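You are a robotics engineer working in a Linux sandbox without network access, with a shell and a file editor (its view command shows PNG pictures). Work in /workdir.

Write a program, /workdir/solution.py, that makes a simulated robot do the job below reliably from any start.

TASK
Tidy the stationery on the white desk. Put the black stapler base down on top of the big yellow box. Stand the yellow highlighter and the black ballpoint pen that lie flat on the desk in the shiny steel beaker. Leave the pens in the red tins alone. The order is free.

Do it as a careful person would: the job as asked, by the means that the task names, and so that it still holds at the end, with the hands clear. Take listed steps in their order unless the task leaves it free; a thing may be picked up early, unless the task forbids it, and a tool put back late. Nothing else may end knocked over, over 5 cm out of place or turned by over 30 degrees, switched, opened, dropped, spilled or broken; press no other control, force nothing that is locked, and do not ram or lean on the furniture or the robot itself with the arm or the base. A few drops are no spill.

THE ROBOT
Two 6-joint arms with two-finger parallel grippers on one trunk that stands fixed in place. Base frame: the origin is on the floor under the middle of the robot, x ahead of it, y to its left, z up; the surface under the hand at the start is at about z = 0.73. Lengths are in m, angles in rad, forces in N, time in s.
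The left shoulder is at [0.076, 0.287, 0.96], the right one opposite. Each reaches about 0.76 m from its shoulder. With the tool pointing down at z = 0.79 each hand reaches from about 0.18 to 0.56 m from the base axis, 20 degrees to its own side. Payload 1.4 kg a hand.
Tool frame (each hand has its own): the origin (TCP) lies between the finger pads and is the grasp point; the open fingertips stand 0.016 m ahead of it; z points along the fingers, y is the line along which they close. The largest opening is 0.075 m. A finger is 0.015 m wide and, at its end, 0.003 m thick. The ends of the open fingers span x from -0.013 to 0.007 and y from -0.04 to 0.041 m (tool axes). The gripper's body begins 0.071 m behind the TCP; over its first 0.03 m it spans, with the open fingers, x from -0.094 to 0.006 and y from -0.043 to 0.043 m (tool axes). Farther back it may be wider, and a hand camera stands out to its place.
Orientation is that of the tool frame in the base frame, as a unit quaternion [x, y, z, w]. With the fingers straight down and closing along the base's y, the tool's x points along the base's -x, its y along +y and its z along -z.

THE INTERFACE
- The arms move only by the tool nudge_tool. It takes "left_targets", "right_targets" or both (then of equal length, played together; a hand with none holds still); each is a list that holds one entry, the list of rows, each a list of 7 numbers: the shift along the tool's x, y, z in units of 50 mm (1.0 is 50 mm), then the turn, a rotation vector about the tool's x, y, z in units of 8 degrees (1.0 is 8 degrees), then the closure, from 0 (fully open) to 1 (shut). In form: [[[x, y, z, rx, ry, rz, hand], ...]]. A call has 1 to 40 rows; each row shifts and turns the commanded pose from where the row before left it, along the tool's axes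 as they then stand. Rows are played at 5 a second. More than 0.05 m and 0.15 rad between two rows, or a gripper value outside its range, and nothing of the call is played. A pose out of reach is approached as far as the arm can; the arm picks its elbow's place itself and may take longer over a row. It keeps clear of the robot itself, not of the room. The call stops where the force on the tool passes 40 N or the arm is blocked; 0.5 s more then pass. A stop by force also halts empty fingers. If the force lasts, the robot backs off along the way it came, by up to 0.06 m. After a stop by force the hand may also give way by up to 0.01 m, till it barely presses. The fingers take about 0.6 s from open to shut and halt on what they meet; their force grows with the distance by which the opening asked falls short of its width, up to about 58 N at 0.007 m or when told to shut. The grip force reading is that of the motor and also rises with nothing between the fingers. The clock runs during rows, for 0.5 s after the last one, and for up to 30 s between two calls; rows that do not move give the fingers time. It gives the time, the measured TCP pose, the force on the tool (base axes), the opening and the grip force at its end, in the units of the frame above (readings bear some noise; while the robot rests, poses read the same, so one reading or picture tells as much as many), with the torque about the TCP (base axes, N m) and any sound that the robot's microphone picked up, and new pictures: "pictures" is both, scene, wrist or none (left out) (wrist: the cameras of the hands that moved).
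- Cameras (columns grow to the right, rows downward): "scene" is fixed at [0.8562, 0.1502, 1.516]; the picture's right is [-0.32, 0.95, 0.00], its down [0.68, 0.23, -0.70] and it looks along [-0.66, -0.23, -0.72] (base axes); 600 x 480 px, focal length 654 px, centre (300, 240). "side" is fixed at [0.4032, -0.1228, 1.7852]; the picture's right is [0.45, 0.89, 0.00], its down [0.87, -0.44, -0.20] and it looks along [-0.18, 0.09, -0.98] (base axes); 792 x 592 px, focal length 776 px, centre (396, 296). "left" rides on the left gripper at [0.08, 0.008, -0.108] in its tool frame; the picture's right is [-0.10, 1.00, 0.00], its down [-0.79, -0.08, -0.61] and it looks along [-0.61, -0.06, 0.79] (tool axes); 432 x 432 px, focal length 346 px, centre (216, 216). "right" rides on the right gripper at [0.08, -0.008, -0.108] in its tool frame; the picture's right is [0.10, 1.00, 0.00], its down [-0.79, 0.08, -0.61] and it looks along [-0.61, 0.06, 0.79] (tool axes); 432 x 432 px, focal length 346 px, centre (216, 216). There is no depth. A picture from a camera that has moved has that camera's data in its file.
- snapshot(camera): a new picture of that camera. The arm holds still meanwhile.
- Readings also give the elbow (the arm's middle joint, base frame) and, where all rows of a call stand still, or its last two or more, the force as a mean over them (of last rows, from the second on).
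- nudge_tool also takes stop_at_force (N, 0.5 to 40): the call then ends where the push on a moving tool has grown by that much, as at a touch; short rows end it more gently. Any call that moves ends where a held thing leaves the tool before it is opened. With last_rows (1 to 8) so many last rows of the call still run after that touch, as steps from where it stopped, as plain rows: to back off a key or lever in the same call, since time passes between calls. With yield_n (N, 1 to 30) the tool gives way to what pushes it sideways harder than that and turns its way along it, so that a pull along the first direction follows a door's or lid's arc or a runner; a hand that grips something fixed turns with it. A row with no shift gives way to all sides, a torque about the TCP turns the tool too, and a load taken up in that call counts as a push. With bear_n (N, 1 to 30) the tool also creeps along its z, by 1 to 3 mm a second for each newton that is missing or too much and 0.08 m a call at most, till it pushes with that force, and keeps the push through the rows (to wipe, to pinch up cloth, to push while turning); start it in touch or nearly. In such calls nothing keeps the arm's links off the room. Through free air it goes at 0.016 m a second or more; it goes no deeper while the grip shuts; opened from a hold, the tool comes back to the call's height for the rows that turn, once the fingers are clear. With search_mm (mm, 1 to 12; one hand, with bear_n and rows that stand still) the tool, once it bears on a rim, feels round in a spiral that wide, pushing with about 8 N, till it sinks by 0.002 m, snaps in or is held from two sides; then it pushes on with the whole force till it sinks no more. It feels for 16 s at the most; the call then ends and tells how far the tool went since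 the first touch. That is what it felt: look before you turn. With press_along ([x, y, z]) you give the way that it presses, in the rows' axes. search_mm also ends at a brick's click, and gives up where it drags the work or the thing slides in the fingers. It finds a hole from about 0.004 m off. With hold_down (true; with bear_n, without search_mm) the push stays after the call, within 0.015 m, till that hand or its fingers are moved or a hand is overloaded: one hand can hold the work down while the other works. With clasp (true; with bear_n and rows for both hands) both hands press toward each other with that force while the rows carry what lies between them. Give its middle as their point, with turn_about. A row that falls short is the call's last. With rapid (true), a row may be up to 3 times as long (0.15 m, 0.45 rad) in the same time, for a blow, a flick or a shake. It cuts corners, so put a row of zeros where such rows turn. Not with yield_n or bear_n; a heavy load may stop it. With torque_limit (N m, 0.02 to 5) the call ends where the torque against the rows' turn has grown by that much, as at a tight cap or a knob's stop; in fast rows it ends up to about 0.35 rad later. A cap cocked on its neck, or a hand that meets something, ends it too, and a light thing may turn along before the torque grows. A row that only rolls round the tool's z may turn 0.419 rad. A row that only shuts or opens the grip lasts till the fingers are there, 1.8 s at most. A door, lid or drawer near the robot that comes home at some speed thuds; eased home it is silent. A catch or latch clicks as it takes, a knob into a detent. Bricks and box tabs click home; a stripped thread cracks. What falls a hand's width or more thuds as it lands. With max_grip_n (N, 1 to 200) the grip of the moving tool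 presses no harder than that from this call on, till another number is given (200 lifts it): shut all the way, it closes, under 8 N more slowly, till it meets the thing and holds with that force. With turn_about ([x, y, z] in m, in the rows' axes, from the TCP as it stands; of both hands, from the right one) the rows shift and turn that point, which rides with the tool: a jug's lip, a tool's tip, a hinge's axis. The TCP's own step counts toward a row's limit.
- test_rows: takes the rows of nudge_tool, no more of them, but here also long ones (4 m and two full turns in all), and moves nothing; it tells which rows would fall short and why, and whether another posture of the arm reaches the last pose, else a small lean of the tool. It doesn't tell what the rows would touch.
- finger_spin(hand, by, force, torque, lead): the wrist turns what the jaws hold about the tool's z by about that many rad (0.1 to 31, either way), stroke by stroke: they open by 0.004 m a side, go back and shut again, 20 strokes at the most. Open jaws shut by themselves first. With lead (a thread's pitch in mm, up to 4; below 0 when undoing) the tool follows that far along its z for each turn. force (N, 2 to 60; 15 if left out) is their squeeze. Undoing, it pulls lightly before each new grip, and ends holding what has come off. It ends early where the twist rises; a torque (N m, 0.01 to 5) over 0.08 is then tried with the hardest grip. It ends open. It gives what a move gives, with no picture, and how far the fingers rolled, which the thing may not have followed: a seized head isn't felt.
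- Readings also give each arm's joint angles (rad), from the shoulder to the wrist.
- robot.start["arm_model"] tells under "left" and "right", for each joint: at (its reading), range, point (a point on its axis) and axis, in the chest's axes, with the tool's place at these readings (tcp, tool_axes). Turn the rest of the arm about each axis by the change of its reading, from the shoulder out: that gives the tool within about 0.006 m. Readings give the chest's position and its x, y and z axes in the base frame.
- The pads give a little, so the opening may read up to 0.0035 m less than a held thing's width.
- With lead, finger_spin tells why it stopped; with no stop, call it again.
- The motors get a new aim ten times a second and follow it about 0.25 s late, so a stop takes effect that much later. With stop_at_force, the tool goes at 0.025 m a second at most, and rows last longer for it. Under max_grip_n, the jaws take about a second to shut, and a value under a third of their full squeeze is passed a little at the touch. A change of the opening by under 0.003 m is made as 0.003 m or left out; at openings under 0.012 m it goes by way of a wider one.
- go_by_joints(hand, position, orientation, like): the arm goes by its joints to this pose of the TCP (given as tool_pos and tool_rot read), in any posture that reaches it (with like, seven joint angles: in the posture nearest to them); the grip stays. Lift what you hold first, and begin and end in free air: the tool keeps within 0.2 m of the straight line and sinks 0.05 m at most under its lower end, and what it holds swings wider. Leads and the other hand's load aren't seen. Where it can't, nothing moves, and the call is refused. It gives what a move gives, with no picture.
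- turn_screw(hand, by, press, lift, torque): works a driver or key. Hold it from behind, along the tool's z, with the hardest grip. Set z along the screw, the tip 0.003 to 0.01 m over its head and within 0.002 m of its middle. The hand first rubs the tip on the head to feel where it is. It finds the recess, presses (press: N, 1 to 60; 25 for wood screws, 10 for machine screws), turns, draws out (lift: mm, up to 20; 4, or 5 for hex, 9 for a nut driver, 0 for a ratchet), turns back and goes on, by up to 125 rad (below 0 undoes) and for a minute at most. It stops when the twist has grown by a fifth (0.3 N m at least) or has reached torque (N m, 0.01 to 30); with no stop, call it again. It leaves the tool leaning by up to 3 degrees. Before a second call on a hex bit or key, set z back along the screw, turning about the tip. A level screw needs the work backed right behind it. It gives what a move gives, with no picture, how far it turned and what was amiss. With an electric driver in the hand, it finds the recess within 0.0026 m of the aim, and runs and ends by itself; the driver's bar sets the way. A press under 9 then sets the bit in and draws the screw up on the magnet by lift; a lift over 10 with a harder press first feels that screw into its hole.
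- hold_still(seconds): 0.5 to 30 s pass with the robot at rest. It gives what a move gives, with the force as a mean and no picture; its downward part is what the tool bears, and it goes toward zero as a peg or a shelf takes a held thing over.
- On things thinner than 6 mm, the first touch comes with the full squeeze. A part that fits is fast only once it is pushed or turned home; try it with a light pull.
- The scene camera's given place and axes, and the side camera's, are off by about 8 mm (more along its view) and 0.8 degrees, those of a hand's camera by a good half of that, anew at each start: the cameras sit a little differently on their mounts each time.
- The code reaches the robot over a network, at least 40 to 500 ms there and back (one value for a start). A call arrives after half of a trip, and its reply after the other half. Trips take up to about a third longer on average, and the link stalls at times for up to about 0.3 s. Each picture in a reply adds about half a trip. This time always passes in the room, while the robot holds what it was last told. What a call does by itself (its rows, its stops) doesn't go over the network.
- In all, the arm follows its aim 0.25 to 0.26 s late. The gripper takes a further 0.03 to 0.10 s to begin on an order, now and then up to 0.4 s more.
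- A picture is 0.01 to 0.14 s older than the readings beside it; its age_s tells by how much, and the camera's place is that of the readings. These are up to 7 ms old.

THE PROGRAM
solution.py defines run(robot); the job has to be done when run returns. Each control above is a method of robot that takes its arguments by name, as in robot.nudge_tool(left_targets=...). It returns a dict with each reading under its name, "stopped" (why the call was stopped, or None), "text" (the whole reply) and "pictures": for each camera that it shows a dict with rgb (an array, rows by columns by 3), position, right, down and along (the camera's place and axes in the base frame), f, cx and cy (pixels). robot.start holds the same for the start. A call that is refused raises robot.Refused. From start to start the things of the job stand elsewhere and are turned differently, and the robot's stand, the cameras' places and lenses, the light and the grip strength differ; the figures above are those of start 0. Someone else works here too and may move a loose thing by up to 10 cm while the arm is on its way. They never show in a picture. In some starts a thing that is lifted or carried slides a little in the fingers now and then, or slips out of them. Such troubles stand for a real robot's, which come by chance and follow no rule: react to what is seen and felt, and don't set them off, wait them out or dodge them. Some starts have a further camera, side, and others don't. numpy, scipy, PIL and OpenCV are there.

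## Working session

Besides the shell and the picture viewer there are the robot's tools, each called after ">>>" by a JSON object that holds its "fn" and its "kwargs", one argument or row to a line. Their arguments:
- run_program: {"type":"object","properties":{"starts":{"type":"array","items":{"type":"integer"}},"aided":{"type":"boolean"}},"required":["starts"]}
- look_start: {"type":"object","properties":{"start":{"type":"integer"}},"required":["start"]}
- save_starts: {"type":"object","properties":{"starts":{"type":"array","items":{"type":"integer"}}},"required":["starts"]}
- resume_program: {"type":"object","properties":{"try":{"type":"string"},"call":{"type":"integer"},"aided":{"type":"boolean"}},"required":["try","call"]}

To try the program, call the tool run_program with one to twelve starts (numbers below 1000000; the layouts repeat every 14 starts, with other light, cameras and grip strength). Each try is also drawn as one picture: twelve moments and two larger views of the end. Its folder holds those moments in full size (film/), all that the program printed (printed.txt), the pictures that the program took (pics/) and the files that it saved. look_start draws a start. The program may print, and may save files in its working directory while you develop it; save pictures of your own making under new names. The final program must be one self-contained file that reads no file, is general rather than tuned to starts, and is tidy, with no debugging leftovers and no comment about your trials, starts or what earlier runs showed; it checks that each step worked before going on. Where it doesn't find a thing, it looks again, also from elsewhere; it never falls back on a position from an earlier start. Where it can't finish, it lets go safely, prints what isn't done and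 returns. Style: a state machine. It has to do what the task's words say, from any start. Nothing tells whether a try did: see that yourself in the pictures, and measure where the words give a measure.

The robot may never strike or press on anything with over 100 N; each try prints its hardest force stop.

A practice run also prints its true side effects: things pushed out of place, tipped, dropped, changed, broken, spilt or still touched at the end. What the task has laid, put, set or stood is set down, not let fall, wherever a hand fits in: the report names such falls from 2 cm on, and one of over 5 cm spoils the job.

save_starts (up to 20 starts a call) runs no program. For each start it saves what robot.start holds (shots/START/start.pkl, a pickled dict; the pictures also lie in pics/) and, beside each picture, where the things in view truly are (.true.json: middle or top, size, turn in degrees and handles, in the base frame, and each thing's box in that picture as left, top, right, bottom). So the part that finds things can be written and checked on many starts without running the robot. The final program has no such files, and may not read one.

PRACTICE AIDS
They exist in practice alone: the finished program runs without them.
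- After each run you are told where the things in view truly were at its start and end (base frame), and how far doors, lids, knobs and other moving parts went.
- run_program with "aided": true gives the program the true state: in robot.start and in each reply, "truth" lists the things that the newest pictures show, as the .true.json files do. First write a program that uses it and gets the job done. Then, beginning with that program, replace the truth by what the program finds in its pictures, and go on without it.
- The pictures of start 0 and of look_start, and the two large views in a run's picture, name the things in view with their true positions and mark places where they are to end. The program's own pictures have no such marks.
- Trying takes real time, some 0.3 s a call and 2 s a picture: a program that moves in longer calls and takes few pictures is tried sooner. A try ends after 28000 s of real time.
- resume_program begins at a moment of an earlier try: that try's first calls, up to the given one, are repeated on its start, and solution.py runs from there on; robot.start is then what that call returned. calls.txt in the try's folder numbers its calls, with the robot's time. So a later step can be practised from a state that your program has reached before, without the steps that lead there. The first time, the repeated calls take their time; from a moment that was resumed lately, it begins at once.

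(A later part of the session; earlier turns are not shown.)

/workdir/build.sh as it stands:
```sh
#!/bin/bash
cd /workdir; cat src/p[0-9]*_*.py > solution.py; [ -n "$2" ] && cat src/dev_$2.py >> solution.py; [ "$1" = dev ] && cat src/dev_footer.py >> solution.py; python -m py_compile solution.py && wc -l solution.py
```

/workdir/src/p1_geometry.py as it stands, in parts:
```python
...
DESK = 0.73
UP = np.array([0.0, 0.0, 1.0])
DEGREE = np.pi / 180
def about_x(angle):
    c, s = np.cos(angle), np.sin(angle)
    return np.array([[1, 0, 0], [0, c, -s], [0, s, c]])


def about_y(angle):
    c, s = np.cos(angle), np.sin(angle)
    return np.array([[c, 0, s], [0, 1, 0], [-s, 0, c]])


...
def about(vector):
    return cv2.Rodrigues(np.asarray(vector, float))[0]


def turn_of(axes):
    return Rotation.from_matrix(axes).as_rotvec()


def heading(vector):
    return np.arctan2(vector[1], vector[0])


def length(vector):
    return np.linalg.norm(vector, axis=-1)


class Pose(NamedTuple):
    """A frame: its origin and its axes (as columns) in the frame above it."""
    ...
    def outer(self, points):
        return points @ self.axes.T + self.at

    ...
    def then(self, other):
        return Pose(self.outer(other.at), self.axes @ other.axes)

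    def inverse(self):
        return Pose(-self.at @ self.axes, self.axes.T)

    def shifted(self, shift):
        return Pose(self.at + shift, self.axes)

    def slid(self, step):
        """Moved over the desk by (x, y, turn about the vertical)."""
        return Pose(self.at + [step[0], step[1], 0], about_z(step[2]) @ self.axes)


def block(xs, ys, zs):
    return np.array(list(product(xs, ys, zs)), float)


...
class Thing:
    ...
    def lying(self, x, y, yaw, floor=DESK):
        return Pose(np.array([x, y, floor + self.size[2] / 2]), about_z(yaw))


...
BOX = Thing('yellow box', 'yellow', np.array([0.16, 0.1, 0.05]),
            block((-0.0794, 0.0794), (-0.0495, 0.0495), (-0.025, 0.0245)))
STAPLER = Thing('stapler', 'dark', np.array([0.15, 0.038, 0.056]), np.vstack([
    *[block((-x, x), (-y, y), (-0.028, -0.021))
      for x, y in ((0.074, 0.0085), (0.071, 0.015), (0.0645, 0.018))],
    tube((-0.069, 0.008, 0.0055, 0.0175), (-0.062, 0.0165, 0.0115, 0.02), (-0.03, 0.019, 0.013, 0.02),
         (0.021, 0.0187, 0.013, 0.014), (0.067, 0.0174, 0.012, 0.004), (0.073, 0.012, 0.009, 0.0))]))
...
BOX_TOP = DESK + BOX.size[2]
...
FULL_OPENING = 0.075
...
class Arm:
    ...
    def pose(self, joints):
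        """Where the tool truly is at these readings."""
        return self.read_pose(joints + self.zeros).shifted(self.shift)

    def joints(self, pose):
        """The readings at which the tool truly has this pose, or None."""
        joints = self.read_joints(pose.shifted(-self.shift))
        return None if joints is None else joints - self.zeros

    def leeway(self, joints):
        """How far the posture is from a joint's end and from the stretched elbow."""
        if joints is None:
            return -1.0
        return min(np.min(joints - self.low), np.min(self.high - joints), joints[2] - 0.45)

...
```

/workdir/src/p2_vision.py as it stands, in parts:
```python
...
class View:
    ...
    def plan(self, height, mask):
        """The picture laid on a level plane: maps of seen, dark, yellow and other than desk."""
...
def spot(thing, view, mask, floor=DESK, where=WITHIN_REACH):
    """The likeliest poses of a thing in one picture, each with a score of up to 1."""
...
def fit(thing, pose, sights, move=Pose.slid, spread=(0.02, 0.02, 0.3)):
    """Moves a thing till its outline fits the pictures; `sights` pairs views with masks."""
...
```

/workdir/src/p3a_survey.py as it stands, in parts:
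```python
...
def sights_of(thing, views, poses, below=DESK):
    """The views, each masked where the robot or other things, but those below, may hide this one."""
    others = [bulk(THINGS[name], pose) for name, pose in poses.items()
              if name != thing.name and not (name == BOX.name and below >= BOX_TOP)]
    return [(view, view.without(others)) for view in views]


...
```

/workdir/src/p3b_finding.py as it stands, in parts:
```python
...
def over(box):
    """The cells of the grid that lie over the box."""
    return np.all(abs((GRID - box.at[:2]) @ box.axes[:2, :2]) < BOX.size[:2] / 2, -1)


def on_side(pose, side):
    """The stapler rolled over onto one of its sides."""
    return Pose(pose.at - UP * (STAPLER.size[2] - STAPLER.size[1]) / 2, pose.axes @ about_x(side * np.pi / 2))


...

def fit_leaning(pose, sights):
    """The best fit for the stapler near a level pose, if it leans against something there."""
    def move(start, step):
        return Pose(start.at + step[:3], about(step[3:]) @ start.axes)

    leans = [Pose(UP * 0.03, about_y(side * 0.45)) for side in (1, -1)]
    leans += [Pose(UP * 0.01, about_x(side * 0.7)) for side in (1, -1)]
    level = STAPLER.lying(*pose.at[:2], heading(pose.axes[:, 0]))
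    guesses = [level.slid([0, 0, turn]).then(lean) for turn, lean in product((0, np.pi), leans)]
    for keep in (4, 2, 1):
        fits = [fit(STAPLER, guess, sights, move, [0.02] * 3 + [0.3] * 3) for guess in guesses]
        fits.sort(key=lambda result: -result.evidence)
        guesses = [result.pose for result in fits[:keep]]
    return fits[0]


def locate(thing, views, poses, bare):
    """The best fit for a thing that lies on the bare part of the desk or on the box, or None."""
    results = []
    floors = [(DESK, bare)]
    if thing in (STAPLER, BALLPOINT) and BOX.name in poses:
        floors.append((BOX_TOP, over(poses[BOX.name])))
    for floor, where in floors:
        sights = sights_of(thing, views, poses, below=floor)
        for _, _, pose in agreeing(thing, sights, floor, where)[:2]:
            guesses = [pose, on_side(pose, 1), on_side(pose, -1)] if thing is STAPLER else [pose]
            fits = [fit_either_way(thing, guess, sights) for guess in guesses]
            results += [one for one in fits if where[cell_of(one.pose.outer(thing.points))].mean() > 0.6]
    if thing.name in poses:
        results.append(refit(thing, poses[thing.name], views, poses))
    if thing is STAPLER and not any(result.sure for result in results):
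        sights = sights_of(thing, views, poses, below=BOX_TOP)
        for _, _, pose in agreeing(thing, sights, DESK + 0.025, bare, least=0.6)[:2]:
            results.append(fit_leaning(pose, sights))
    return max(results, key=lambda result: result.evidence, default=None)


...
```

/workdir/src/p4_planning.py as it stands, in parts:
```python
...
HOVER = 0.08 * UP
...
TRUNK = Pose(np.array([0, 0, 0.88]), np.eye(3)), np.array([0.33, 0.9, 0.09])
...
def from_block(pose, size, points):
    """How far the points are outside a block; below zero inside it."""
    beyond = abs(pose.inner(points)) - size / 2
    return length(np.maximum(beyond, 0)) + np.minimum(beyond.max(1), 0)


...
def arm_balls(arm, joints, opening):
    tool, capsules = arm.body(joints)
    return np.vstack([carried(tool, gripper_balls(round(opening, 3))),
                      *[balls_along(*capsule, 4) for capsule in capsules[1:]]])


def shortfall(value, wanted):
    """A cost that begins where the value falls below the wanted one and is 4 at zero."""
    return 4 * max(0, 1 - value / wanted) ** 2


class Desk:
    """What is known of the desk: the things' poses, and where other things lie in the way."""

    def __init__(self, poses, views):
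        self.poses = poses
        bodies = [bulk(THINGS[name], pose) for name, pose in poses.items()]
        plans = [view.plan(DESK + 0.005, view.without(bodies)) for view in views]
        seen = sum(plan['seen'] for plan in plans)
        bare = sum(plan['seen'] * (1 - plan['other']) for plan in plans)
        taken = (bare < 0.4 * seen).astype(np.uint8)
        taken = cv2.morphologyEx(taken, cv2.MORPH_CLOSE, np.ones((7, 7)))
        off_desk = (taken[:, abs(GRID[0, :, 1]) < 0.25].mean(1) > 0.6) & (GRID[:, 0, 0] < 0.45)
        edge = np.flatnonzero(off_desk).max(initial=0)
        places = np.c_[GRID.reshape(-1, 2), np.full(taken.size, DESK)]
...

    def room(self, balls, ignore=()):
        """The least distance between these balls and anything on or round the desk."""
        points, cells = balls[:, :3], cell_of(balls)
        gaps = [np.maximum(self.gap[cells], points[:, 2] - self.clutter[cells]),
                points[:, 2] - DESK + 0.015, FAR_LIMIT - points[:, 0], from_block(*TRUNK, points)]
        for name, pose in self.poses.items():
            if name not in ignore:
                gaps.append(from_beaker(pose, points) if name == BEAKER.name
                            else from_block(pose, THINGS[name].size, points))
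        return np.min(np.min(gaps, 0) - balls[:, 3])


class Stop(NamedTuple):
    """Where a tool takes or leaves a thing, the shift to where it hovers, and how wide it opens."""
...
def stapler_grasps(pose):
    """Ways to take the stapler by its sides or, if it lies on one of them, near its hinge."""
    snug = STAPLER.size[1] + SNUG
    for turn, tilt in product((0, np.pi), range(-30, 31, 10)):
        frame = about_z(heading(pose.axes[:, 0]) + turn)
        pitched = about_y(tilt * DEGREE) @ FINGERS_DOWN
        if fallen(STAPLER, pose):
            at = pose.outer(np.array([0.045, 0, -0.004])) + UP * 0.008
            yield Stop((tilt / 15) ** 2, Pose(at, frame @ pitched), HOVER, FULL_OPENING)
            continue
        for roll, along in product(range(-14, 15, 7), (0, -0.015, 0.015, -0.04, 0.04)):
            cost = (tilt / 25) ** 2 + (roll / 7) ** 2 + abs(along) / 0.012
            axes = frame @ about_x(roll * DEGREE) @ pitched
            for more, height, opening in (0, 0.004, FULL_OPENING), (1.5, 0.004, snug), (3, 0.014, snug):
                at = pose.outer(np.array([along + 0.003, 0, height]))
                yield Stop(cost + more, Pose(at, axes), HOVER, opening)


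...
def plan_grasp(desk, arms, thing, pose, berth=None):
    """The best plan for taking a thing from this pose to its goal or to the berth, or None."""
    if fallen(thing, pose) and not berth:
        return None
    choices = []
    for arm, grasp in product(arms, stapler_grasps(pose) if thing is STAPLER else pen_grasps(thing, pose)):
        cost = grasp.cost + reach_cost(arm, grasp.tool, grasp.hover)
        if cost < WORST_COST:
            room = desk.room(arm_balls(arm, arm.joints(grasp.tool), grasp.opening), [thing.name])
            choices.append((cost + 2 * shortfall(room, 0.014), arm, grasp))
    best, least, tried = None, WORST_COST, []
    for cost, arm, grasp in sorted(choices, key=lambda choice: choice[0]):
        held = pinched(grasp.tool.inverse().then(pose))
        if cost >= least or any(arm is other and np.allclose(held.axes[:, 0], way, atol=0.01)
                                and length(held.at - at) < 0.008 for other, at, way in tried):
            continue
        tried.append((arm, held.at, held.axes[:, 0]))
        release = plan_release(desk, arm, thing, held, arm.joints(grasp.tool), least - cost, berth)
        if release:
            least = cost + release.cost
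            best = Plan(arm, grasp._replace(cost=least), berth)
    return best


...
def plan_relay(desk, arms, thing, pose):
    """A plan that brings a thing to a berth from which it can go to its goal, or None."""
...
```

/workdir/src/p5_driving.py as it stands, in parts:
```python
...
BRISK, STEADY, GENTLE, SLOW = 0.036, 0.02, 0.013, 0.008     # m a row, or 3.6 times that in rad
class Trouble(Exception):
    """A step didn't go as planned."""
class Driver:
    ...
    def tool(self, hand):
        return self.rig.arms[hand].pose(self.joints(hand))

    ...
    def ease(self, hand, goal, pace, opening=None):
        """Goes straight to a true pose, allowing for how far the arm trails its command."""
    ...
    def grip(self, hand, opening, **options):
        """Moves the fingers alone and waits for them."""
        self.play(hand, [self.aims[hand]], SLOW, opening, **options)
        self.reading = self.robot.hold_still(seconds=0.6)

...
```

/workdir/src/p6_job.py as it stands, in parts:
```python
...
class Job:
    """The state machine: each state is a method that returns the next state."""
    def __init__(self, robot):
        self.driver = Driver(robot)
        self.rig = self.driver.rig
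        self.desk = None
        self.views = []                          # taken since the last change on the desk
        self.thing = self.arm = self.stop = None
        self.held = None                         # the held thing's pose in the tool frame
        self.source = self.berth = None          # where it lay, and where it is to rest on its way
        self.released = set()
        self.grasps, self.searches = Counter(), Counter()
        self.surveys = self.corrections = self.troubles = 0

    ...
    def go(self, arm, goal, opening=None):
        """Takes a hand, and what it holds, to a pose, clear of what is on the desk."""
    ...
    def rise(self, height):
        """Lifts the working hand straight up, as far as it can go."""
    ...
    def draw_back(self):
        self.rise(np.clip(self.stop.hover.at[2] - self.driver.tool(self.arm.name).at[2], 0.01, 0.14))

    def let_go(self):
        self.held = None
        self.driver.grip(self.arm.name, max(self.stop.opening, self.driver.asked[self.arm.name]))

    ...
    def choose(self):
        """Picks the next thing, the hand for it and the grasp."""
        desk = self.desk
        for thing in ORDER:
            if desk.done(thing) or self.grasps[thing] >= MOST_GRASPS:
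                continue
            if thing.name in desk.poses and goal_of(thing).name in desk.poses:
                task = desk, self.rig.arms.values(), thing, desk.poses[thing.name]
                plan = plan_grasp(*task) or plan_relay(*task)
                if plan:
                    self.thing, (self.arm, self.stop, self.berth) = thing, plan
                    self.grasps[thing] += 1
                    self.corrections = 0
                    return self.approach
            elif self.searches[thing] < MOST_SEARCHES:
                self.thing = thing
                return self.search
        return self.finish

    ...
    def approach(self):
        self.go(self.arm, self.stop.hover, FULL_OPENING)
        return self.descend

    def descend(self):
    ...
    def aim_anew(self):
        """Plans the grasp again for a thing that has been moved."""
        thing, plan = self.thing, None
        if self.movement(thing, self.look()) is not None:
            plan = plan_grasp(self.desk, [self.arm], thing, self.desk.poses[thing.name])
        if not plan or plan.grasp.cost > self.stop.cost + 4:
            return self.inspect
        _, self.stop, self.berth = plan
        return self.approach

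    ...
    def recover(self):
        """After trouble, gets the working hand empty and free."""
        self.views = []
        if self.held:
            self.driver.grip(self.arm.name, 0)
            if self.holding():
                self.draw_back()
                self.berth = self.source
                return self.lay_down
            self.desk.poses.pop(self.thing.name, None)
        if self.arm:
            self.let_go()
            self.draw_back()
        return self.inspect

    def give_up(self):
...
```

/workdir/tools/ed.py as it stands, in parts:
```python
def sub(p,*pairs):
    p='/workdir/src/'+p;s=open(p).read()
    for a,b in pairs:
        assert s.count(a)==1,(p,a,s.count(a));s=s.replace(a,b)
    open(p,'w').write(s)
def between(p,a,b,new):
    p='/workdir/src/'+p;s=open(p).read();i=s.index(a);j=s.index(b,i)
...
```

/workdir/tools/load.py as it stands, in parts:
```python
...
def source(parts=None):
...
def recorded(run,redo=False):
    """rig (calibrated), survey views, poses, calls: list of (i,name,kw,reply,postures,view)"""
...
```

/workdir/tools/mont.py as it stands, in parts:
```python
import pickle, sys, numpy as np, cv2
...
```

```bash
cd /workdir && cat tools/ed.py; cat tools/mc.py; cat tools/vant.py | head -40
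```

```text
def sub(p,*pairs):
    p='/workdir/src/'+p;s=open(p).read()
    for a,b in pairs:
        assert s.count(a)==1,(p,a,s.count(a));s=s.replace(a,b)
    open(p,'w').write(s)
def between(p,a,b,new):
    p='/workdir/src/'+p;s=open(p).read();i=s.index(a);j=s.index(b,i)
    open(p,'w').write(s[:i]+new+s[j:])
import os;os.environ['OMP_NUM_THREADS']=os.environ['OPENBLAS_NUM_THREADS']='1'
exec(open('/workdir/tools/load.py').read())
DESKS=pickle.load(open('/workdir/tools/desks.pkl','rb'))
RANGE={BOX:(.29,.47,.19,.33),STAPLER:(.26,.53,-.07,.14),BEAKER:(.36,.53,-.18,.02),HIGHLIGHTER:(.29,.48,-.33,-.14),BALLPOINT:(.43,.63,.08,.36)}
FALL=os.environ.get('FALL')
def foot(th,p):
    return p.outer(ring(0.038,0,16) if th is BEAKER else block(np.linspace(-.5,.5,9)*th.size[0],np.linspace(-.5,.5,5)*th.size[1],[0]))
def free(desk,th,p,P,gap):
    Q=foot(th,p)
    if desk.gap[cell_of(Q)].min()<gap: return False
    if not desk.bare[cell_of(Q)].all(): return False
    return all(length(Q[:,None,:2]-foot(THINGS[n],q)[None,:,:2]).min()>gap+.005 for n,q in P.items() if n!=th.name)
def scene(seed):
    rng=np.random.default_rng(seed);run,st,F,P0,gap,clutter,bare=DESKS[seed%len(DESKS)]
    rig=Rig(dict(st,pictures={}))
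    for h in F: rig.calibrate(h,F[h])
    desk=Desk.__new__(Desk);desk.gap,desk.clutter,desk.bare=gap,clutter,bare;P=desk.poses={}
    for th,r in RANGE.items():
        for _ in range(500):
            p=th.lying(rng.uniform(*r[:2]),rng.uniform(*r[2:]),rng.uniform(0,7))
            if free(desk,th,p,P,0.02): P[th.name]=p;break
        else: return None
    return rng,rig,desk
def trial(seed):
    sc=scene(seed)
    if not sc: return []
    rng,rig,desk=sc;P=desk.poses;out=[]
    for th in ORDER[2:] if FALL else ORDER:
        moved=rng.random()<0.4
        if moved:
            for _ in range(50):
                a=rng.uniform(0,7);p=P[th.name].slid([*(rng.uniform(.05,.1)*np.array([np.cos(a),np.sin(a)])),0])
                if free(desk,th,p,P,0.01): P[th.name]=p;break
        if FALL and th is STAPLER: P[th.name]=on_side(P[th.name],rng.choice([-1,1]))
        info=(seed,th.name[:4],moved,P[th.name].at[:2].round(2).tolist(),round(np.degrees(heading(P[th.name].axes[:,0]))),P[goal_of(th).name].at[:2].round(2).tolist())
        t0=time.time();task=desk,rig.arms.values(),th,P[th.name];g=plan_grasp(*task) or plan_relay(*task)
        if not g: out.append((99,0,0,info));continue
        arm,s,berth=g;held=pinched(s.tool.inverse().then(P[th.name]));r=plan_release(desk,arm,th,held,arm.joints(s.tool),99,berth)
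        room=desk.room(arm_balls(arm,arm.joints(s.tool),s.opening),[th.name])
        room2=desk.room(arm_balls(arm,arm.joints(r.tool),r.opening),[th.name])
        if berth: info+=('relay',arm.name,berth.at[:2].round(2).tolist(),round(time.time()-t0))
        out.append((s.cost,room,room2,info));P[th.name]=r.tool.then(held)
        if th is HIGHLIGHTER:
            az=rng.uniform(0,7);P[th.name]=Pose(P[BEAKER.name].at+about_z(az)@[0.01,0,0.007],about_z(az)@about_y(-73*DEGREE))
    return out
if __name__=='__main__':
    from multiprocessing import Pool
    R=sum(Pool(int(2)).map(trial,eval(sys.argv[1]),1),[])
    for n in ('high','ball','stap'):
        Q=[r for r in R if r[3][1]==n];c=np.array([r[0] for r in Q]+[0]);print(n,len(Q),'none',(c==99).sum(),'cost pct',np.percentile(c,[50,80,90,95]).round(1),'room<4mm',sum(0<r[0]<99 and min(r[1:3])<0.004 for r in Q))
    for r in sorted(R,key=lambda r:-r[0])[:24]: print(f'{r[0]:.1f} {r[1]:.3f} {r[2]:.3f}',r[3])
import sys;sys.path.insert(0,'/workdir/tools')
exec(open('/workdir/tools/load.py').read())
from mont import mont
def truth_at(st,C,i):
    T={}
    for r in [st]+[c.r for c in C[:i+1]]: T.update(truth3d(r.get('truth',[])))
    return T
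def inspections(run):
    """groups of views (vantage + fixed) taken with open hands after a release"""
    st,rig,P,C,view,k=recorded(run);out=[]
    for c in C[k+1:]:
        if c.cam in rig.arms and c.post[c.cam][1]>0.07 and C[c.i+1].name=='nudge_tool':
            g=[c]
            for d in C[c.i+1:]:
                if d.cam in rig.fixed: g.append(d)
                elif len(g)>1 or d.cam: break
            if len(g)>1: out.append(g)
    return st,rig,P,C,view,out
def crop(c,v,pt,half,size=240,items=()):
    rgb=c.r['pictures'][c.cam]['rgb'][:,:,::-1];u=v.camera.project(pt);s=half*v.camera.focal/v.camera.depth(pt)
    M=np.array([[2*s/size,0,u[0]-s],[0,2*s/size,u[1]-s]])
    im=cv2.warpAffine(np.ascontiguousarray(rgb),M,(size,size),flags=cv2.INTER_CUBIC|cv2.WARP_INVERSE_MAP)
    im=(255*(im/255)**0.7).astype(np.uint8)
    for Q,col in items:
        q=(v.camera.project(Q)-u+s)*size/2/s
        cv2.polylines(im,[cv2.convexHull((q*8).astype(np.int32))],True,col,1,cv2.LINE_AA,3)
    return im
if __name__=='__main__':
    ims=[]
    for run in sys.argv[1:]:
        st,rig,P,C,view,G=inspections(run)
        for g in G:
            if length(rig.arms[g[0].cam].pose(g[0].post[g[0].cam][0]).at[:2]-P['beaker'].at[:2])>0.13: continue
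            for c in (g+g)[:3]:
                im=crop(c,view(c),P['beaker'].at+UP*0.06,0.07,215);cv2.putText(im,f'{run[4:]} {c.i}',(3,14),0,0.5,(0,255,0),1);ims.append(im)
    cv2.imwrite('/workdir/view/a.png',mont(ims,6,1.0))
```

```bash
cd /workdir && python - <<'E'
exec(open('tools/ed.py').read())
between('p3b_finding.py','def fit_leaning','def locate','''def fit_tumbled(pose, sights):
    """The best fit for the stapler near a level pose, if it leans on something or has rolled over."""
    def move(start, step):
        return Pose(start.at + step[:3], about(step[3:]) @ start.axes)

    tumbles = []
    for side in (1, -1):
        tumbles += [Pose(UP * 0.03, about_y(side * 0.45)), Pose(UP * 0.01, about_x(side * 0.7))]
        tumbles += [on_side(Pose(np.array([0, aside, 0]), np.eye(3)), side) for aside in (-0.02, 0, 0.02)]
    level = STAPLER.lying(*pose.at[:2], heading(pose.axes[:, 0]))
    guesses = [level.slid([0, 0, turn]).then(tumble) for turn, tumble in product((0, np.pi), tumbles)]
    for keep in (6, 3, 1):
        fits = [fit(STAPLER, guess, sights, move, [0.02] * 3 + [0.3] * 3) for guess in guesses]
        fits.sort(key=lambda result: -result.evidence)
        guesses = [result.pose for result in fits[:keep]]
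    return fits[0]


''')
sub('p3b_finding.py',('fit_leaning(pose, sights))','fit_tumbled(pose, sights))'))
E
./build.sh >/dev/null; python tools/t_lean.py 012_start7:61:64 012_start7:64:102 012_start8:73:76 012_start8:76:114 012_start4:61:64 012_start4:64:102; python - <<'E'
exec(open('/workdir/tools/vant.py').read().split("if __name__")[0])
st,rig,P,C,view,k=recorded('012_start7')
desk=Desk(P,[view(c) for c in C[:k+1] if c.cam])
V=[view(c) for c in C[61:64] if c.cam];P=dict(P);del P['stapler']
for h,b in((DESK,DESK),(DESK+.025,BOX_TOP)):
  for v,m in sights_of(STAPLER,V,P,below=b):
    print(v.name,[(round(s,2),p.at.round(3),round(np.degrees(heading(p.axes[:,0])))) for s,p in spot(STAPLER,v,m,h,desk.bare)])
E
```

```text
012_start7:61:64 2 true [0.339 0.227 0.749] -171.0 91 est [0.337 0.23  0.746] -171 94 2.00 0.78 1s
012_start7:64:102 18 true [0.339 0.227 0.749] -171.0 91 est [0.337 0.229 0.747] -171 87 6.74 0.64 5s
012_start8:73:76 2 true [0.568 0.164 0.762] -139.0 103 est [0.559 0.183 0.764] -134 25 2.00 0.67 1s
012_start8:76:114 18 true [0.568 0.164 0.762] -139.0 103 est [0.563 0.173 0.747] -137 41 8.42 0.42 5s
012_start4:61:64 2 true [0.315 0.207 0.783] 131.0 34 est [0.302 0.21  0.764] -48 31 2.00 0.64 1s
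012_start4:64:102 18 true [0.315 0.207 0.783] 131.0 34 est [0.316 0.211 0.784] 131 35 6.25 0.72 5s
scene [(np.float32(0.65), array([0.666, 0.302, 0.758]), 90), (np.float32(0.64), array([0.674, 0.26 , 0.758]), 90), (np.float32(0.56), array([0.676, 0.22 , 0.758]), 90)]
side [(np.float32(0.51), array([0.336, 0.228, 0.758]), 0), (np.float32(0.43), array([0.222, 0.086, 0.758]), 90), (np.float32(0.31), array([0.296, 0.228, 0.758]), 0)]
scene [(np.float32(0.86), array([0.358, 0.19 , 0.783]), 5), (np.float32(0.71), array([0.678, 0.246, 0.783]), 95), (np.float32(0.68), array([0.676, 0.306, 0.783]), 85)]
side [(np.float32(0.79), array([0.324, 0.228, 0.783]), 0), (np.float32(0.41), array([0.222, 0.088, 0.783]), 90), (np.float32(0.36), array([0.364, 0.228, 0.783]), 0)]
```

View /workdir/view/a.png

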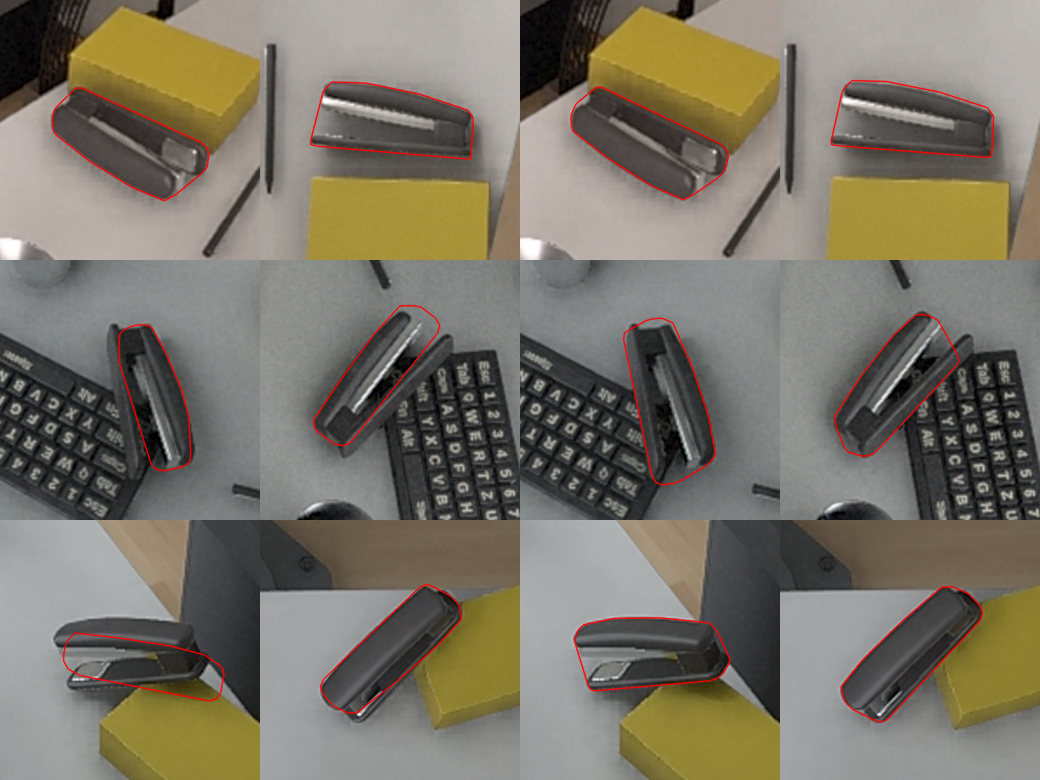

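```bash
cd /workdir && python - <<'E'
exec(open('tools/ed.py').read())
sub('p4_planning.py',
('''    """What is known of the desk: the things' poses, and where other things lie in the way."""

    def __init__(self, poses, views):
        self.poses = poses
''','''    """What is known of the desk: the things' poses, what lies in the way, and which grasps failed."""

    def __init__(self, poses, views):
        self.poses, self.failures = poses, []
'''),
('''    def room(self, balls, ignore=()):''','''    def doubt(self, arm, tool):
        """A cost for a grasp that is like those that failed."""
        return sum(4 * np.exp(-(length(other.at - tool.at) / 0.03) ** 2
                              - (length(turn_of(other.axes.T @ tool.axes)) / 0.5) ** 2)
                   for who, other in self.failures if who is arm)

    def room(self, balls, ignore=()):'''),
('''            for more, height, opening in (0, 0.004, FULL_OPENING), (1.5, 0.004, snug), (3, 0.014, snug):
                at = pose.outer(np.array([along + 0.003, 0, height]))
                yield Stop(cost + more, Pose(at, axes), HOVER, opening)
''','''            middle = np.array([along + 0.003, 0, 0.004])
            yield Stop(cost, Pose(pose.outer(middle), axes), HOVER, FULL_OPENING)
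            for shift in block([0], (0, -0.007, 0.007), (0, 0.01)):
                at = pose.outer(middle + shift)
                yield Stop(cost + 1.5 + 200 * length(shift), Pose(at, axes), HOVER, snug)
'''),
('''            choices.append((cost + 2 * shortfall(room, 0.014), arm, grasp))''','''            choices.append((cost + 2 * shortfall(room, 0.014) + desk.doubt(arm, grasp.tool), arm, grasp))'''))
sub('p6_job.py',
('''        self.thing = self.arm = self.stop = None
''','''        self.thing = self.arm = self.grasp = self.stop = None
'''),
('''                    self.thing, (self.arm, self.stop, self.berth) = thing, plan
''','''                    self.thing, (self.arm, self.grasp, self.berth) = thing, plan
'''),
('''        self.go(self.arm, self.stop.hover, FULL_OPENING)
        return self.descend
''','''        self.stop = self.grasp
        self.go(self.arm, self.stop.hover, FULL_OPENING)
        return self.descend
'''),
('''        if not plan or plan.grasp.cost > self.stop.cost + 4:
            return self.inspect
        _, self.stop, self.berth = plan
''','''        if not plan or plan.grasp.cost > self.grasp.cost + 4:
            return self.inspect
        _, self.grasp, self.berth = plan
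'''),
('''        if self.arm:
            self.let_go()
            self.draw_back()
        return self.inspect
''','''        if self.arm:
            self.let_go()
            self.draw_back()
        return self.inspect
'''),
('''        self.views = []
        if self.held:
            self.driver.grip(self.arm.name, 0)''','''        self.views = []
        if self.grasp:
            self.desk.failures.append((self.arm, self.grasp.tool))
        if self.held:
            self.driver.grip(self.arm.name, 0)'''))
E
./build.sh >/dev/null; sed -i 's/desk=Desk.__new__(Desk);/desk=Desk.__new__(Desk);desk.failures=[];/' tools/mc.py; cat > tools/t_plan.py <<'E'
exec(open('/workdir/tools/vant.py').read().split("if __name__")[0])
for spec in sys.argv[1:]:
    run,a,b=spec.split(':');st,rig,P,C,view,k=recorded(run)
    desk=Desk(P,[view(c) for c in C[:k+1] if c.cam])
    V=[view(c) for c in C[int(a):int(b)] if c.cam]
    del P['stapler'];P['yellow box']=locate(BOX,V,P,desk.bare).pose;P['stapler']=locate(STAPLER,V,P,desk.bare).pose
    for _ in range(3):
        t0=time.time();task=desk,rig.arms.values(),STAPLER,P['stapler'];g=plan_grasp(*task) or plan_relay(*task)
        if not g: print(spec,'none');break
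        arm,s,berth=g;rel=P['stapler'].inverse().then(s.tool)
        print(spec,arm.name,f'{s.cost:.1f}',rel.at.round(3),s.tool.axes[:,2].round(2),s.opening,'room',round(desk.room(arm_balls(arm,arm.joints(s.tool),s.opening),['stapler']),4),'trunk',round((from_block(*TRUNK,(b:=arm_balls(arm,arm.joints(s.tool),s.opening))[:,:3])-b[:,3]).min(),3),berth and berth.at.round(2),f'{time.time()-t0:.0f}s')
        desk.failures.append((arm,s.tool))
E
python tools/t_plan.py 012_start5:73:76 012_start7:61:64 012_start0:73:76
```

```text
012_start5:73:76 left 20.9 [0.003 0.007 0.014] [ 0.  0. -1.] 0.055999999999999994 room -0.0064 trunk 0.047 None 1s
012_start5:73:76 left 24.4 [0.043 0.007 0.014] [-0.16  0.13 -0.98] 0.055999999999999994 room -0.0053 trunk 0.026 None 1s
012_start5:73:76 left 24.9 [0.003 0.007 0.014] [ 0.18  0.11 -0.98] 0.055999999999999994 room -0.0055 trunk 0.025 None 1s
012_start7:61:64 right 24.5 [ 0.045 -0.008 -0.005] [ 0.34  0.05 -0.94] 0.075 room -0.0086 trunk -0.009 [0.34 0.3  0.81] 2s
012_start7:61:64 none
012_start0:73:76 right 6.7 [ 0.045 -0.008 -0.004] [-0.16  0.07 -0.98] 0.075 room 0.0023 trunk 0.002 [0.42 0.21 0.81] 3s
012_start0:73:76 right 10.7 [ 0.045 -0.008 -0.004] [-0.16  0.07 -0.98] 0.075 room 0.0023 trunk 0.002 [0.42 0.21 0.81] 3s
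012_start0:73:76 right 14.7 [ 0.045 -0.008 -0.004] [-0.16  0.07 -0.98] 0.075 room 0.0023 trunk 0.002 [0.42 0.21 0.81] 3s
```

```bash
cd /workdir && cat > src/dev_tip.py <<'E'

import os
ORDER = STAPLER,
_carry = Job.carry


def _accident(self):
    if getattr(self, 'dropped', 0):
        return _carry(self)
    self.dropped = 1
    arm, driver = self.arm, self.driver
    seed = int(''.join(c for c in os.getcwd().split('start')[-1] if c.isdigit()) or 0)
    for side in ((1, -1) if seed % 2 else (-1, 1)):
        tool = self.source.shifted(UP * 0.03).then(Pose(np.zeros(3), about_x(side * 55 * DEGREE))).then(self.held.inverse())
        if arm.leeway(arm.joints(tool)) > 0.05 and self.desk.room(arm_balls(arm, arm.joints(tool), 0.075), ['stapler']) > 0.005:
            self.go(arm, tool)
            break
    driver.grip(arm.name, FULL_OPENING)
    driver.ease(arm.name, driver.tool(arm.name).then(Pose(np.array([0, 0, -0.06]), np.eye(3))), SLOW)
    self.rise(0.05)
    self.grasp = None
    raise Trouble('accident')


Job.carry = _accident
E
./build.sh dev tip; cat > tools/dv.sh <<'E'
#!/bin/bash
# dv.sh RUN_startS... : condensed dev log
for r in "$@"; do echo "=== $r"; grep -v "plan_grasp .* None$\|locate yellow" /workdir/runs/$r/dev.txt | grep -v "${HIDE:-zzzz}" | cut -c1-140 | awk '!(/plan_grasp/ && prev ~ /plan_grasp/){print} {prev=$0}' | tr -s ' ' | tr '\n' '|' | sed 's/|\([a-zA-Z]\)/\n\1/g; s/locate //g'; echo; done
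E
chmod +x tools/dv.sh
```

```text
1659 solution.py
```

>>> {"fn": "run_program", "kwargs": {
  "starts": [2,3,5,9],
  "aided": true
}}

```text
start 2: the program ran to its end; ended at 146 s after 98 calls; force stops 0; side effects: none; picture: runs/014_start2/film.png
truly, at the start (base frame, m): stapler middle [0.522, 0.042, 0.746], turned -86.0 degrees; photo paper box middle [0.46, 0.27, 0.755], turned -32.0 degrees; highlighter middle [0.382, -0.228, 0.739], turned -58.0 degrees; steel beaker middle [0.508, -0.117, 0.785], turned 60.0 degrees; ballpoint pen middle [0.582, 0.141, 0.735], turned -95.0 degrees; stapler arm middle [0.522, 0.04, 0.771], turned to -0.0 degrees (shut 0.0, open 9.0)
truly, at the end (base frame, m): stapler middle [0.461, 0.27, 0.796], turned -32.0 degrees; photo paper box middle [0.46, 0.27, 0.755], turned -32.0 degrees; highlighter middle [0.382, -0.228, 0.739], turned -58.0 degrees; steel beaker middle [0.508, -0.117, 0.785], turned 60.0 degrees; ballpoint pen middle [0.582, 0.141, 0.735], turned -95.0 degrees; stapler arm middle [0.462, 0.269, 0.821], turned to -0.0 degrees (shut 0.0, open 9.0); document folder middle [0.5, -0.548, 0.747], turned -88.0 degrees; document folder middle [0.5, -0.548, 0.74], turned -90.0 degrees; document folder middle [0.5, -0.548, 0.733], turned -91.0 degrees; thick envelope middle [0.45, 0.765, 0.744], turned -93.0 degrees
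truly, parts that move: stapler arm turns from 0 (shut) to 9 (open) degrees: -0 at the start, -0 to -0 on the way, -0 at the end; keyboard ctrl key slides from 0 (shut) to 3 (open) mm: -0 at the start, -0 to -0 on the way, -0 at the end; keyboard fn key slides from 0 (shut) to 3 (open) mm: -0 at the start, -0 to -0 on the way, -0 at the end; keyboard shift key slides from 0 (shut) to 3 (open) mm: -0 at the start, -0 to -0 on the way, -0 at the end; keyboard caps key slides from 0 (shut) to 3 (open) mm: -0 at the start, -0 to -0 on the way, -0 at the end; keyboard alt key slides from 0 (shut) to 3 (open) mm: -0 at the start, -0 to -0 on the way, -0 at the end; keyboard y key slides from 0 (shut) to 3 (open) mm: -0 at the start, -0 to -0 on the way, -0 at the end; keyboard tab key slides from 0 (shut) to 3 (open) mm: -0 at the start, -0 to -0 on the way, -0 at the end

start 3: the program ran to its end; ended at 186 s after 110 calls; force stops 0; side effects: none; picture: runs/014_start3/film.png
truly, at the start (base frame, m): stapler middle [0.381, 0.132, 0.746], turned 106.0 degrees; photo paper box middle [0.38, 0.31, 0.755], turned 158.0 degrees; highlighter middle [0.428, -0.22, 0.739], turned 44.0 degrees; steel beaker middle [0.496, -0.048, 0.785], turned -92.0 degrees; ballpoint pen middle [0.607, 0.25, 0.735], turned 115.0 degrees; computer mouse middle [0.59, -0.29, 0.749], turned -10.0 degrees; stapler arm middle [0.381, 0.133, 0.771], turned to -0.0 degrees (shut 0.0, open 9.0); document folder middle [0.45, -0.548, 0.747], turned -88.0 degrees; document folder middle [0.45, -0.548, 0.74], turned -89.0 degrees; document folder middle [0.45, -0.548, 0.733], turned -91.0 degrees; keyboard right key middle [0.592, -0.126, 0.743], slid to -0.0 (shut 0.0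, open 0.003); keyboard down key middle [0.613, -0.125, 0.743], slid to -0.0 (shut 0.0, open 0.003); keyboard left key middle [0.591, -0.088, 0.743], slid to -0.0 (shut 0.0, open 0.003); sticky note pad middle [0.55, -0.55, 0.755], turned -65.0 degrees; keyboard up key middle [0.612, -0.087, 0.743], slid to -0.0 (shut 0.0, open 0.003); enter key middle [0.645, -0.124, 0.743], slid to -0.0 (shut 0.0, open 0.003)
truly, at the end (base frame, m): stapler middle [0.385, 0.31, 0.796], turned 158.0 degrees; photo paper box middle [0.38, 0.31, 0.755], turned 158.0 degrees; highlighter middle [0.428, -0.22, 0.739], turned 44.0 degrees; steel beaker middle [0.496, -0.048, 0.785], turned -92.0 degrees; ballpoint pen middle [0.607, 0.25, 0.735], turned 115.0 degrees; stapler arm middle [0.383, 0.31, 0.821], turned to -0.0 degrees (shut 0.0, open 9.0); document folder middle [0.45, -0.548, 0.747], turned -88.0 degrees; document folder middle [0.45, -0.548, 0.74], turned -89.0 degrees; document folder middle [0.45, -0.548, 0.733], turned -91.0 degrees; thick envelope middle [0.4, 0.765, 0.744], turned -93.0 degrees; sticky note pad middle [0.55, -0.55, 0.755], turned -65.0 degrees; notebook middle [0.39, 0.788, 0.736], turned -90.0 degrees
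truly, parts that move: stapler arm turns from 0 (shut) to 9 (open) degrees: -0 at the start, -0 to 0.1 on the way, -0 at the end; keyboard right key slides from 0 (shut) to 3 (open) mm: -0 at the start, -0 to -0 on the way, -0 at the end; keyboard down key slides from 0 (shut) to 3 (open) mm: -0 at the start, -0 to -0 on the way, -0 at the end; keyboard left key slides from 0 (shut) to 3 (open) mm: -0 at the start, -0 to -0 on the way, -0 at the end; keyboard up key slides from 0 (shut) to 3 (open) mm: -0 at the start, -0 to -0 on the way, -0 at the end; enter key slides from 0 (shut) to 3 (open) mm: -0 at the start, -0 to -0 on the way, -0 at the end; keyboard ctrl key slides from 0 (shut) to 3 (open) mm: -0 at the start, -0 to -0 on the way, -0 at the end; keyboard shift key slides from 0 (shut) to 3 (open) mm: -0 at the start, -0 to -0 on the way, -0 at the end

start 5: the program ran to its end; ended at 139 s after 97 calls; force stops 0; side effects: none; picture: runs/014_start5/film.png
truly, at the start (base frame, m): stapler middle [0.313, 0.046, 0.746], turned 34.0 degrees; photo paper box middle [0.311, 0.275, 0.755], turned 173.0 degrees; highlighter middle [0.408, -0.151, 0.739], turned 60.0 degrees; steel beaker middle [0.452, -0.035, 0.785], turned 108.0 degrees; ballpoint pen middle [0.475, 0.228, 0.735], turned -107.0 degrees; computer mouse middle [0.54, -0.24, 0.749], turned -10.0 degrees; document folder middle [0.4, -0.498, 0.747], turned -88.0 degrees; document folder middle [0.4, -0.498, 0.74], turned -89.0 degrees; document folder middle [0.4, -0.498, 0.733], turned -91.0 degrees; sticky note pad middle [0.5, -0.5, 0.755], turned -65.0 degrees; lid middle [0.68, -0.335, 0.833], turned -90.0 degrees; stapler arm middle [0.314, 0.047, 0.771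], turned to -0.0 degrees (shut 0.0, open 9.0); keyboard right key middle [0.542, -0.076, 0.743], slid to -0.0 (shut 0.0, open 0.003); glue bottle middle [0.68, -0.335, 0.784], turned -90.0 degrees; keyboard down key middle [0.563, -0.075, 0.743], slid to -0.0 (shut 0.0, open 0.003); pencil middle [0.699, -0.378, 0.819], turned 94.0 degrees
truly, at the end (base frame, m): stapler middle [0.312, 0.276, 0.796], turned -6.0 degrees; photo paper box middle [0.311, 0.275, 0.755], turned 173.0 degrees; highlighter middle [0.408, -0.151, 0.739], turned 60.0 degrees; steel beaker middle [0.452, -0.035, 0.785], turned 108.0 degrees; ballpoint pen middle [0.475, 0.228, 0.735], turned -107.0 degrees; stapler arm middle [0.313, 0.276, 0.821], turned to -0.0 degrees (shut 0.0, open 9.0); document folder middle [0.4, -0.498, 0.747], turned -88.0 degrees; document folder middle [0.4, -0.498, 0.74], turned -89.0 degrees; document folder middle [0.4, -0.498, 0.733], turned -91.0 degrees; sticky note pad middle [0.5, -0.5, 0.755], turned -65.0 degrees; thick envelope middle [0.35, 0.815, 0.744], turned -93.0 degrees
truly, parts that move: stapler arm turns from 0 (shut) to 9 (open) degrees: -0 at the start, -0 to 0.3 on the way, -0 at the end; keyboard right key slides from 0 (shut) to 3 (open) mm: -0 at the start, -0 to -0 on the way, -0 at the end; keyboard down key slides from 0 (shut) to 3 (open) mm: -0 at the start, -0 to -0 on the way, -0 at the end; keyboard left key slides from 0 (shut) to 3 (open) mm: -0 at the start, -0 to -0 on the way, -0 at the end; keyboard ctrl key slides from 0 (shut) to 3 (open) mm: -0 at the start, -0 to -0 on the way, -0 at the end; keyboard shift key slides from 0 (shut) to 3 (open) mm: -0 at the start, -0 to -0 on the way, -0 at the end; keyboard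 fn key slides from 0 (shut) to 3 (open) mm: -0 at the start, -0 to -0 on the way, -0 at the end; keyboard caps key slides from 0 (shut) to 3 (open) mm: -0 at the start, -0 to -0 on the way, -0 at the end

start 9: the program ran to its end; ended at 352 s after 198 calls; force stops 0; side effects: none; picture: runs/014_start9/film.png
truly, at the start (base frame, m): stapler middle [0.433, 0.023, 0.746], turned -94.0 degrees; photo paper box middle [0.351, 0.195, 0.755], turned 176.0 degrees; highlighter middle [0.407, -0.29, 0.739], turned 44.0 degrees; steel beaker middle [0.427, -0.158, 0.785], turned -28.0 degrees; ballpoint pen middle [0.562, 0.228, 0.735], turned 20.0 degrees; stapler arm middle [0.433, 0.022, 0.771], turned to -0.0 degrees (shut 0.0, open 9.0); keyboard ctrl key middle [0.584, 0.128, 0.743], slid to -0.0 (shut 0.0, open 0.003); keyboard fn key middle [0.585, 0.099, 0.743], slid to -0.0 (shut 0.0, open 0.003); keyboard alt key middle [0.586, 0.07, 0.743], slid to -0.0 (shut 0.0, open 0.003); keyboard shift key middle [0.605, 0.119, 0.743], slid to -0.0 (shut 0.0, open 0.003); keyboard y key middle [0.606, 0.085, 0.743], slid to -0.0 (shut 0.0, open 0.003)
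truly, at the end (base frame, m): stapler middle [0.353, 0.197, 0.796], turned -2.0 degrees; photo paper box middle [0.351, 0.197, 0.755], turned 178.0 degrees; highlighter middle [0.407, -0.29, 0.739], turned 44.0 degrees; steel beaker middle [0.427, -0.158, 0.785], turned -28.0 degrees; ballpoint pen middle [0.583, 0.234, 0.735], turned 18.0 degrees; document folder middle [0.45, -0.548, 0.747], turned -88.0 degrees; document folder middle [0.45, -0.548, 0.74], turned -90.0 degrees; document folder middle [0.45, -0.548, 0.733], turned -91.0 degrees; stapler arm middle [0.355, 0.197, 0.821], turned to -0.0 degrees (shut 0.0, open 9.0); thick envelope middle [0.4, 0.765, 0.744], turned -93.0 degrees; sticky note pad middle [0.55, -0.55, 0.755], turned -65.0 degrees; notebook middle [0.39, 0.788, 0.736], turned -90.0 degrees
truly, parts that move: stapler arm turns from 0 (shut) to 9 (open) degrees: -0 at the start, -0 to 0.1 on the way, -0 at the end; keyboard ctrl key slides from 0 (shut) to 3 (open) mm: -0 at the start, -0 to -0 on the way, -0 at the end; keyboard fn key slides from 0 (shut) to 3 (open) mm: -0 at the start, -0 to -0 on the way, -0 at the end; keyboard alt key slides from 0 (shut) to 3 (open) mm: -0 at the start, -0 to -0 on the way, -0 at the end; keyboard shift key slides from 0 (shut) to 3 (open) mm: -0 at the start, -0 to -0 on the way, -0 at the end; keyboard y key slides from 0 (shut) to 3 (open) mm: -0 at the start, -0 to -0 on the way, -0 at the end; keyboard caps key slides from 0 (shut) to 3 (open) mm: -0 at the start, -0 to -0 on the way, -0 at the end; keyboard tab key slides from 0 (shut) to 3 (open) mm: -0 at the start, -0 to -0 on the way, -0 at the end
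```

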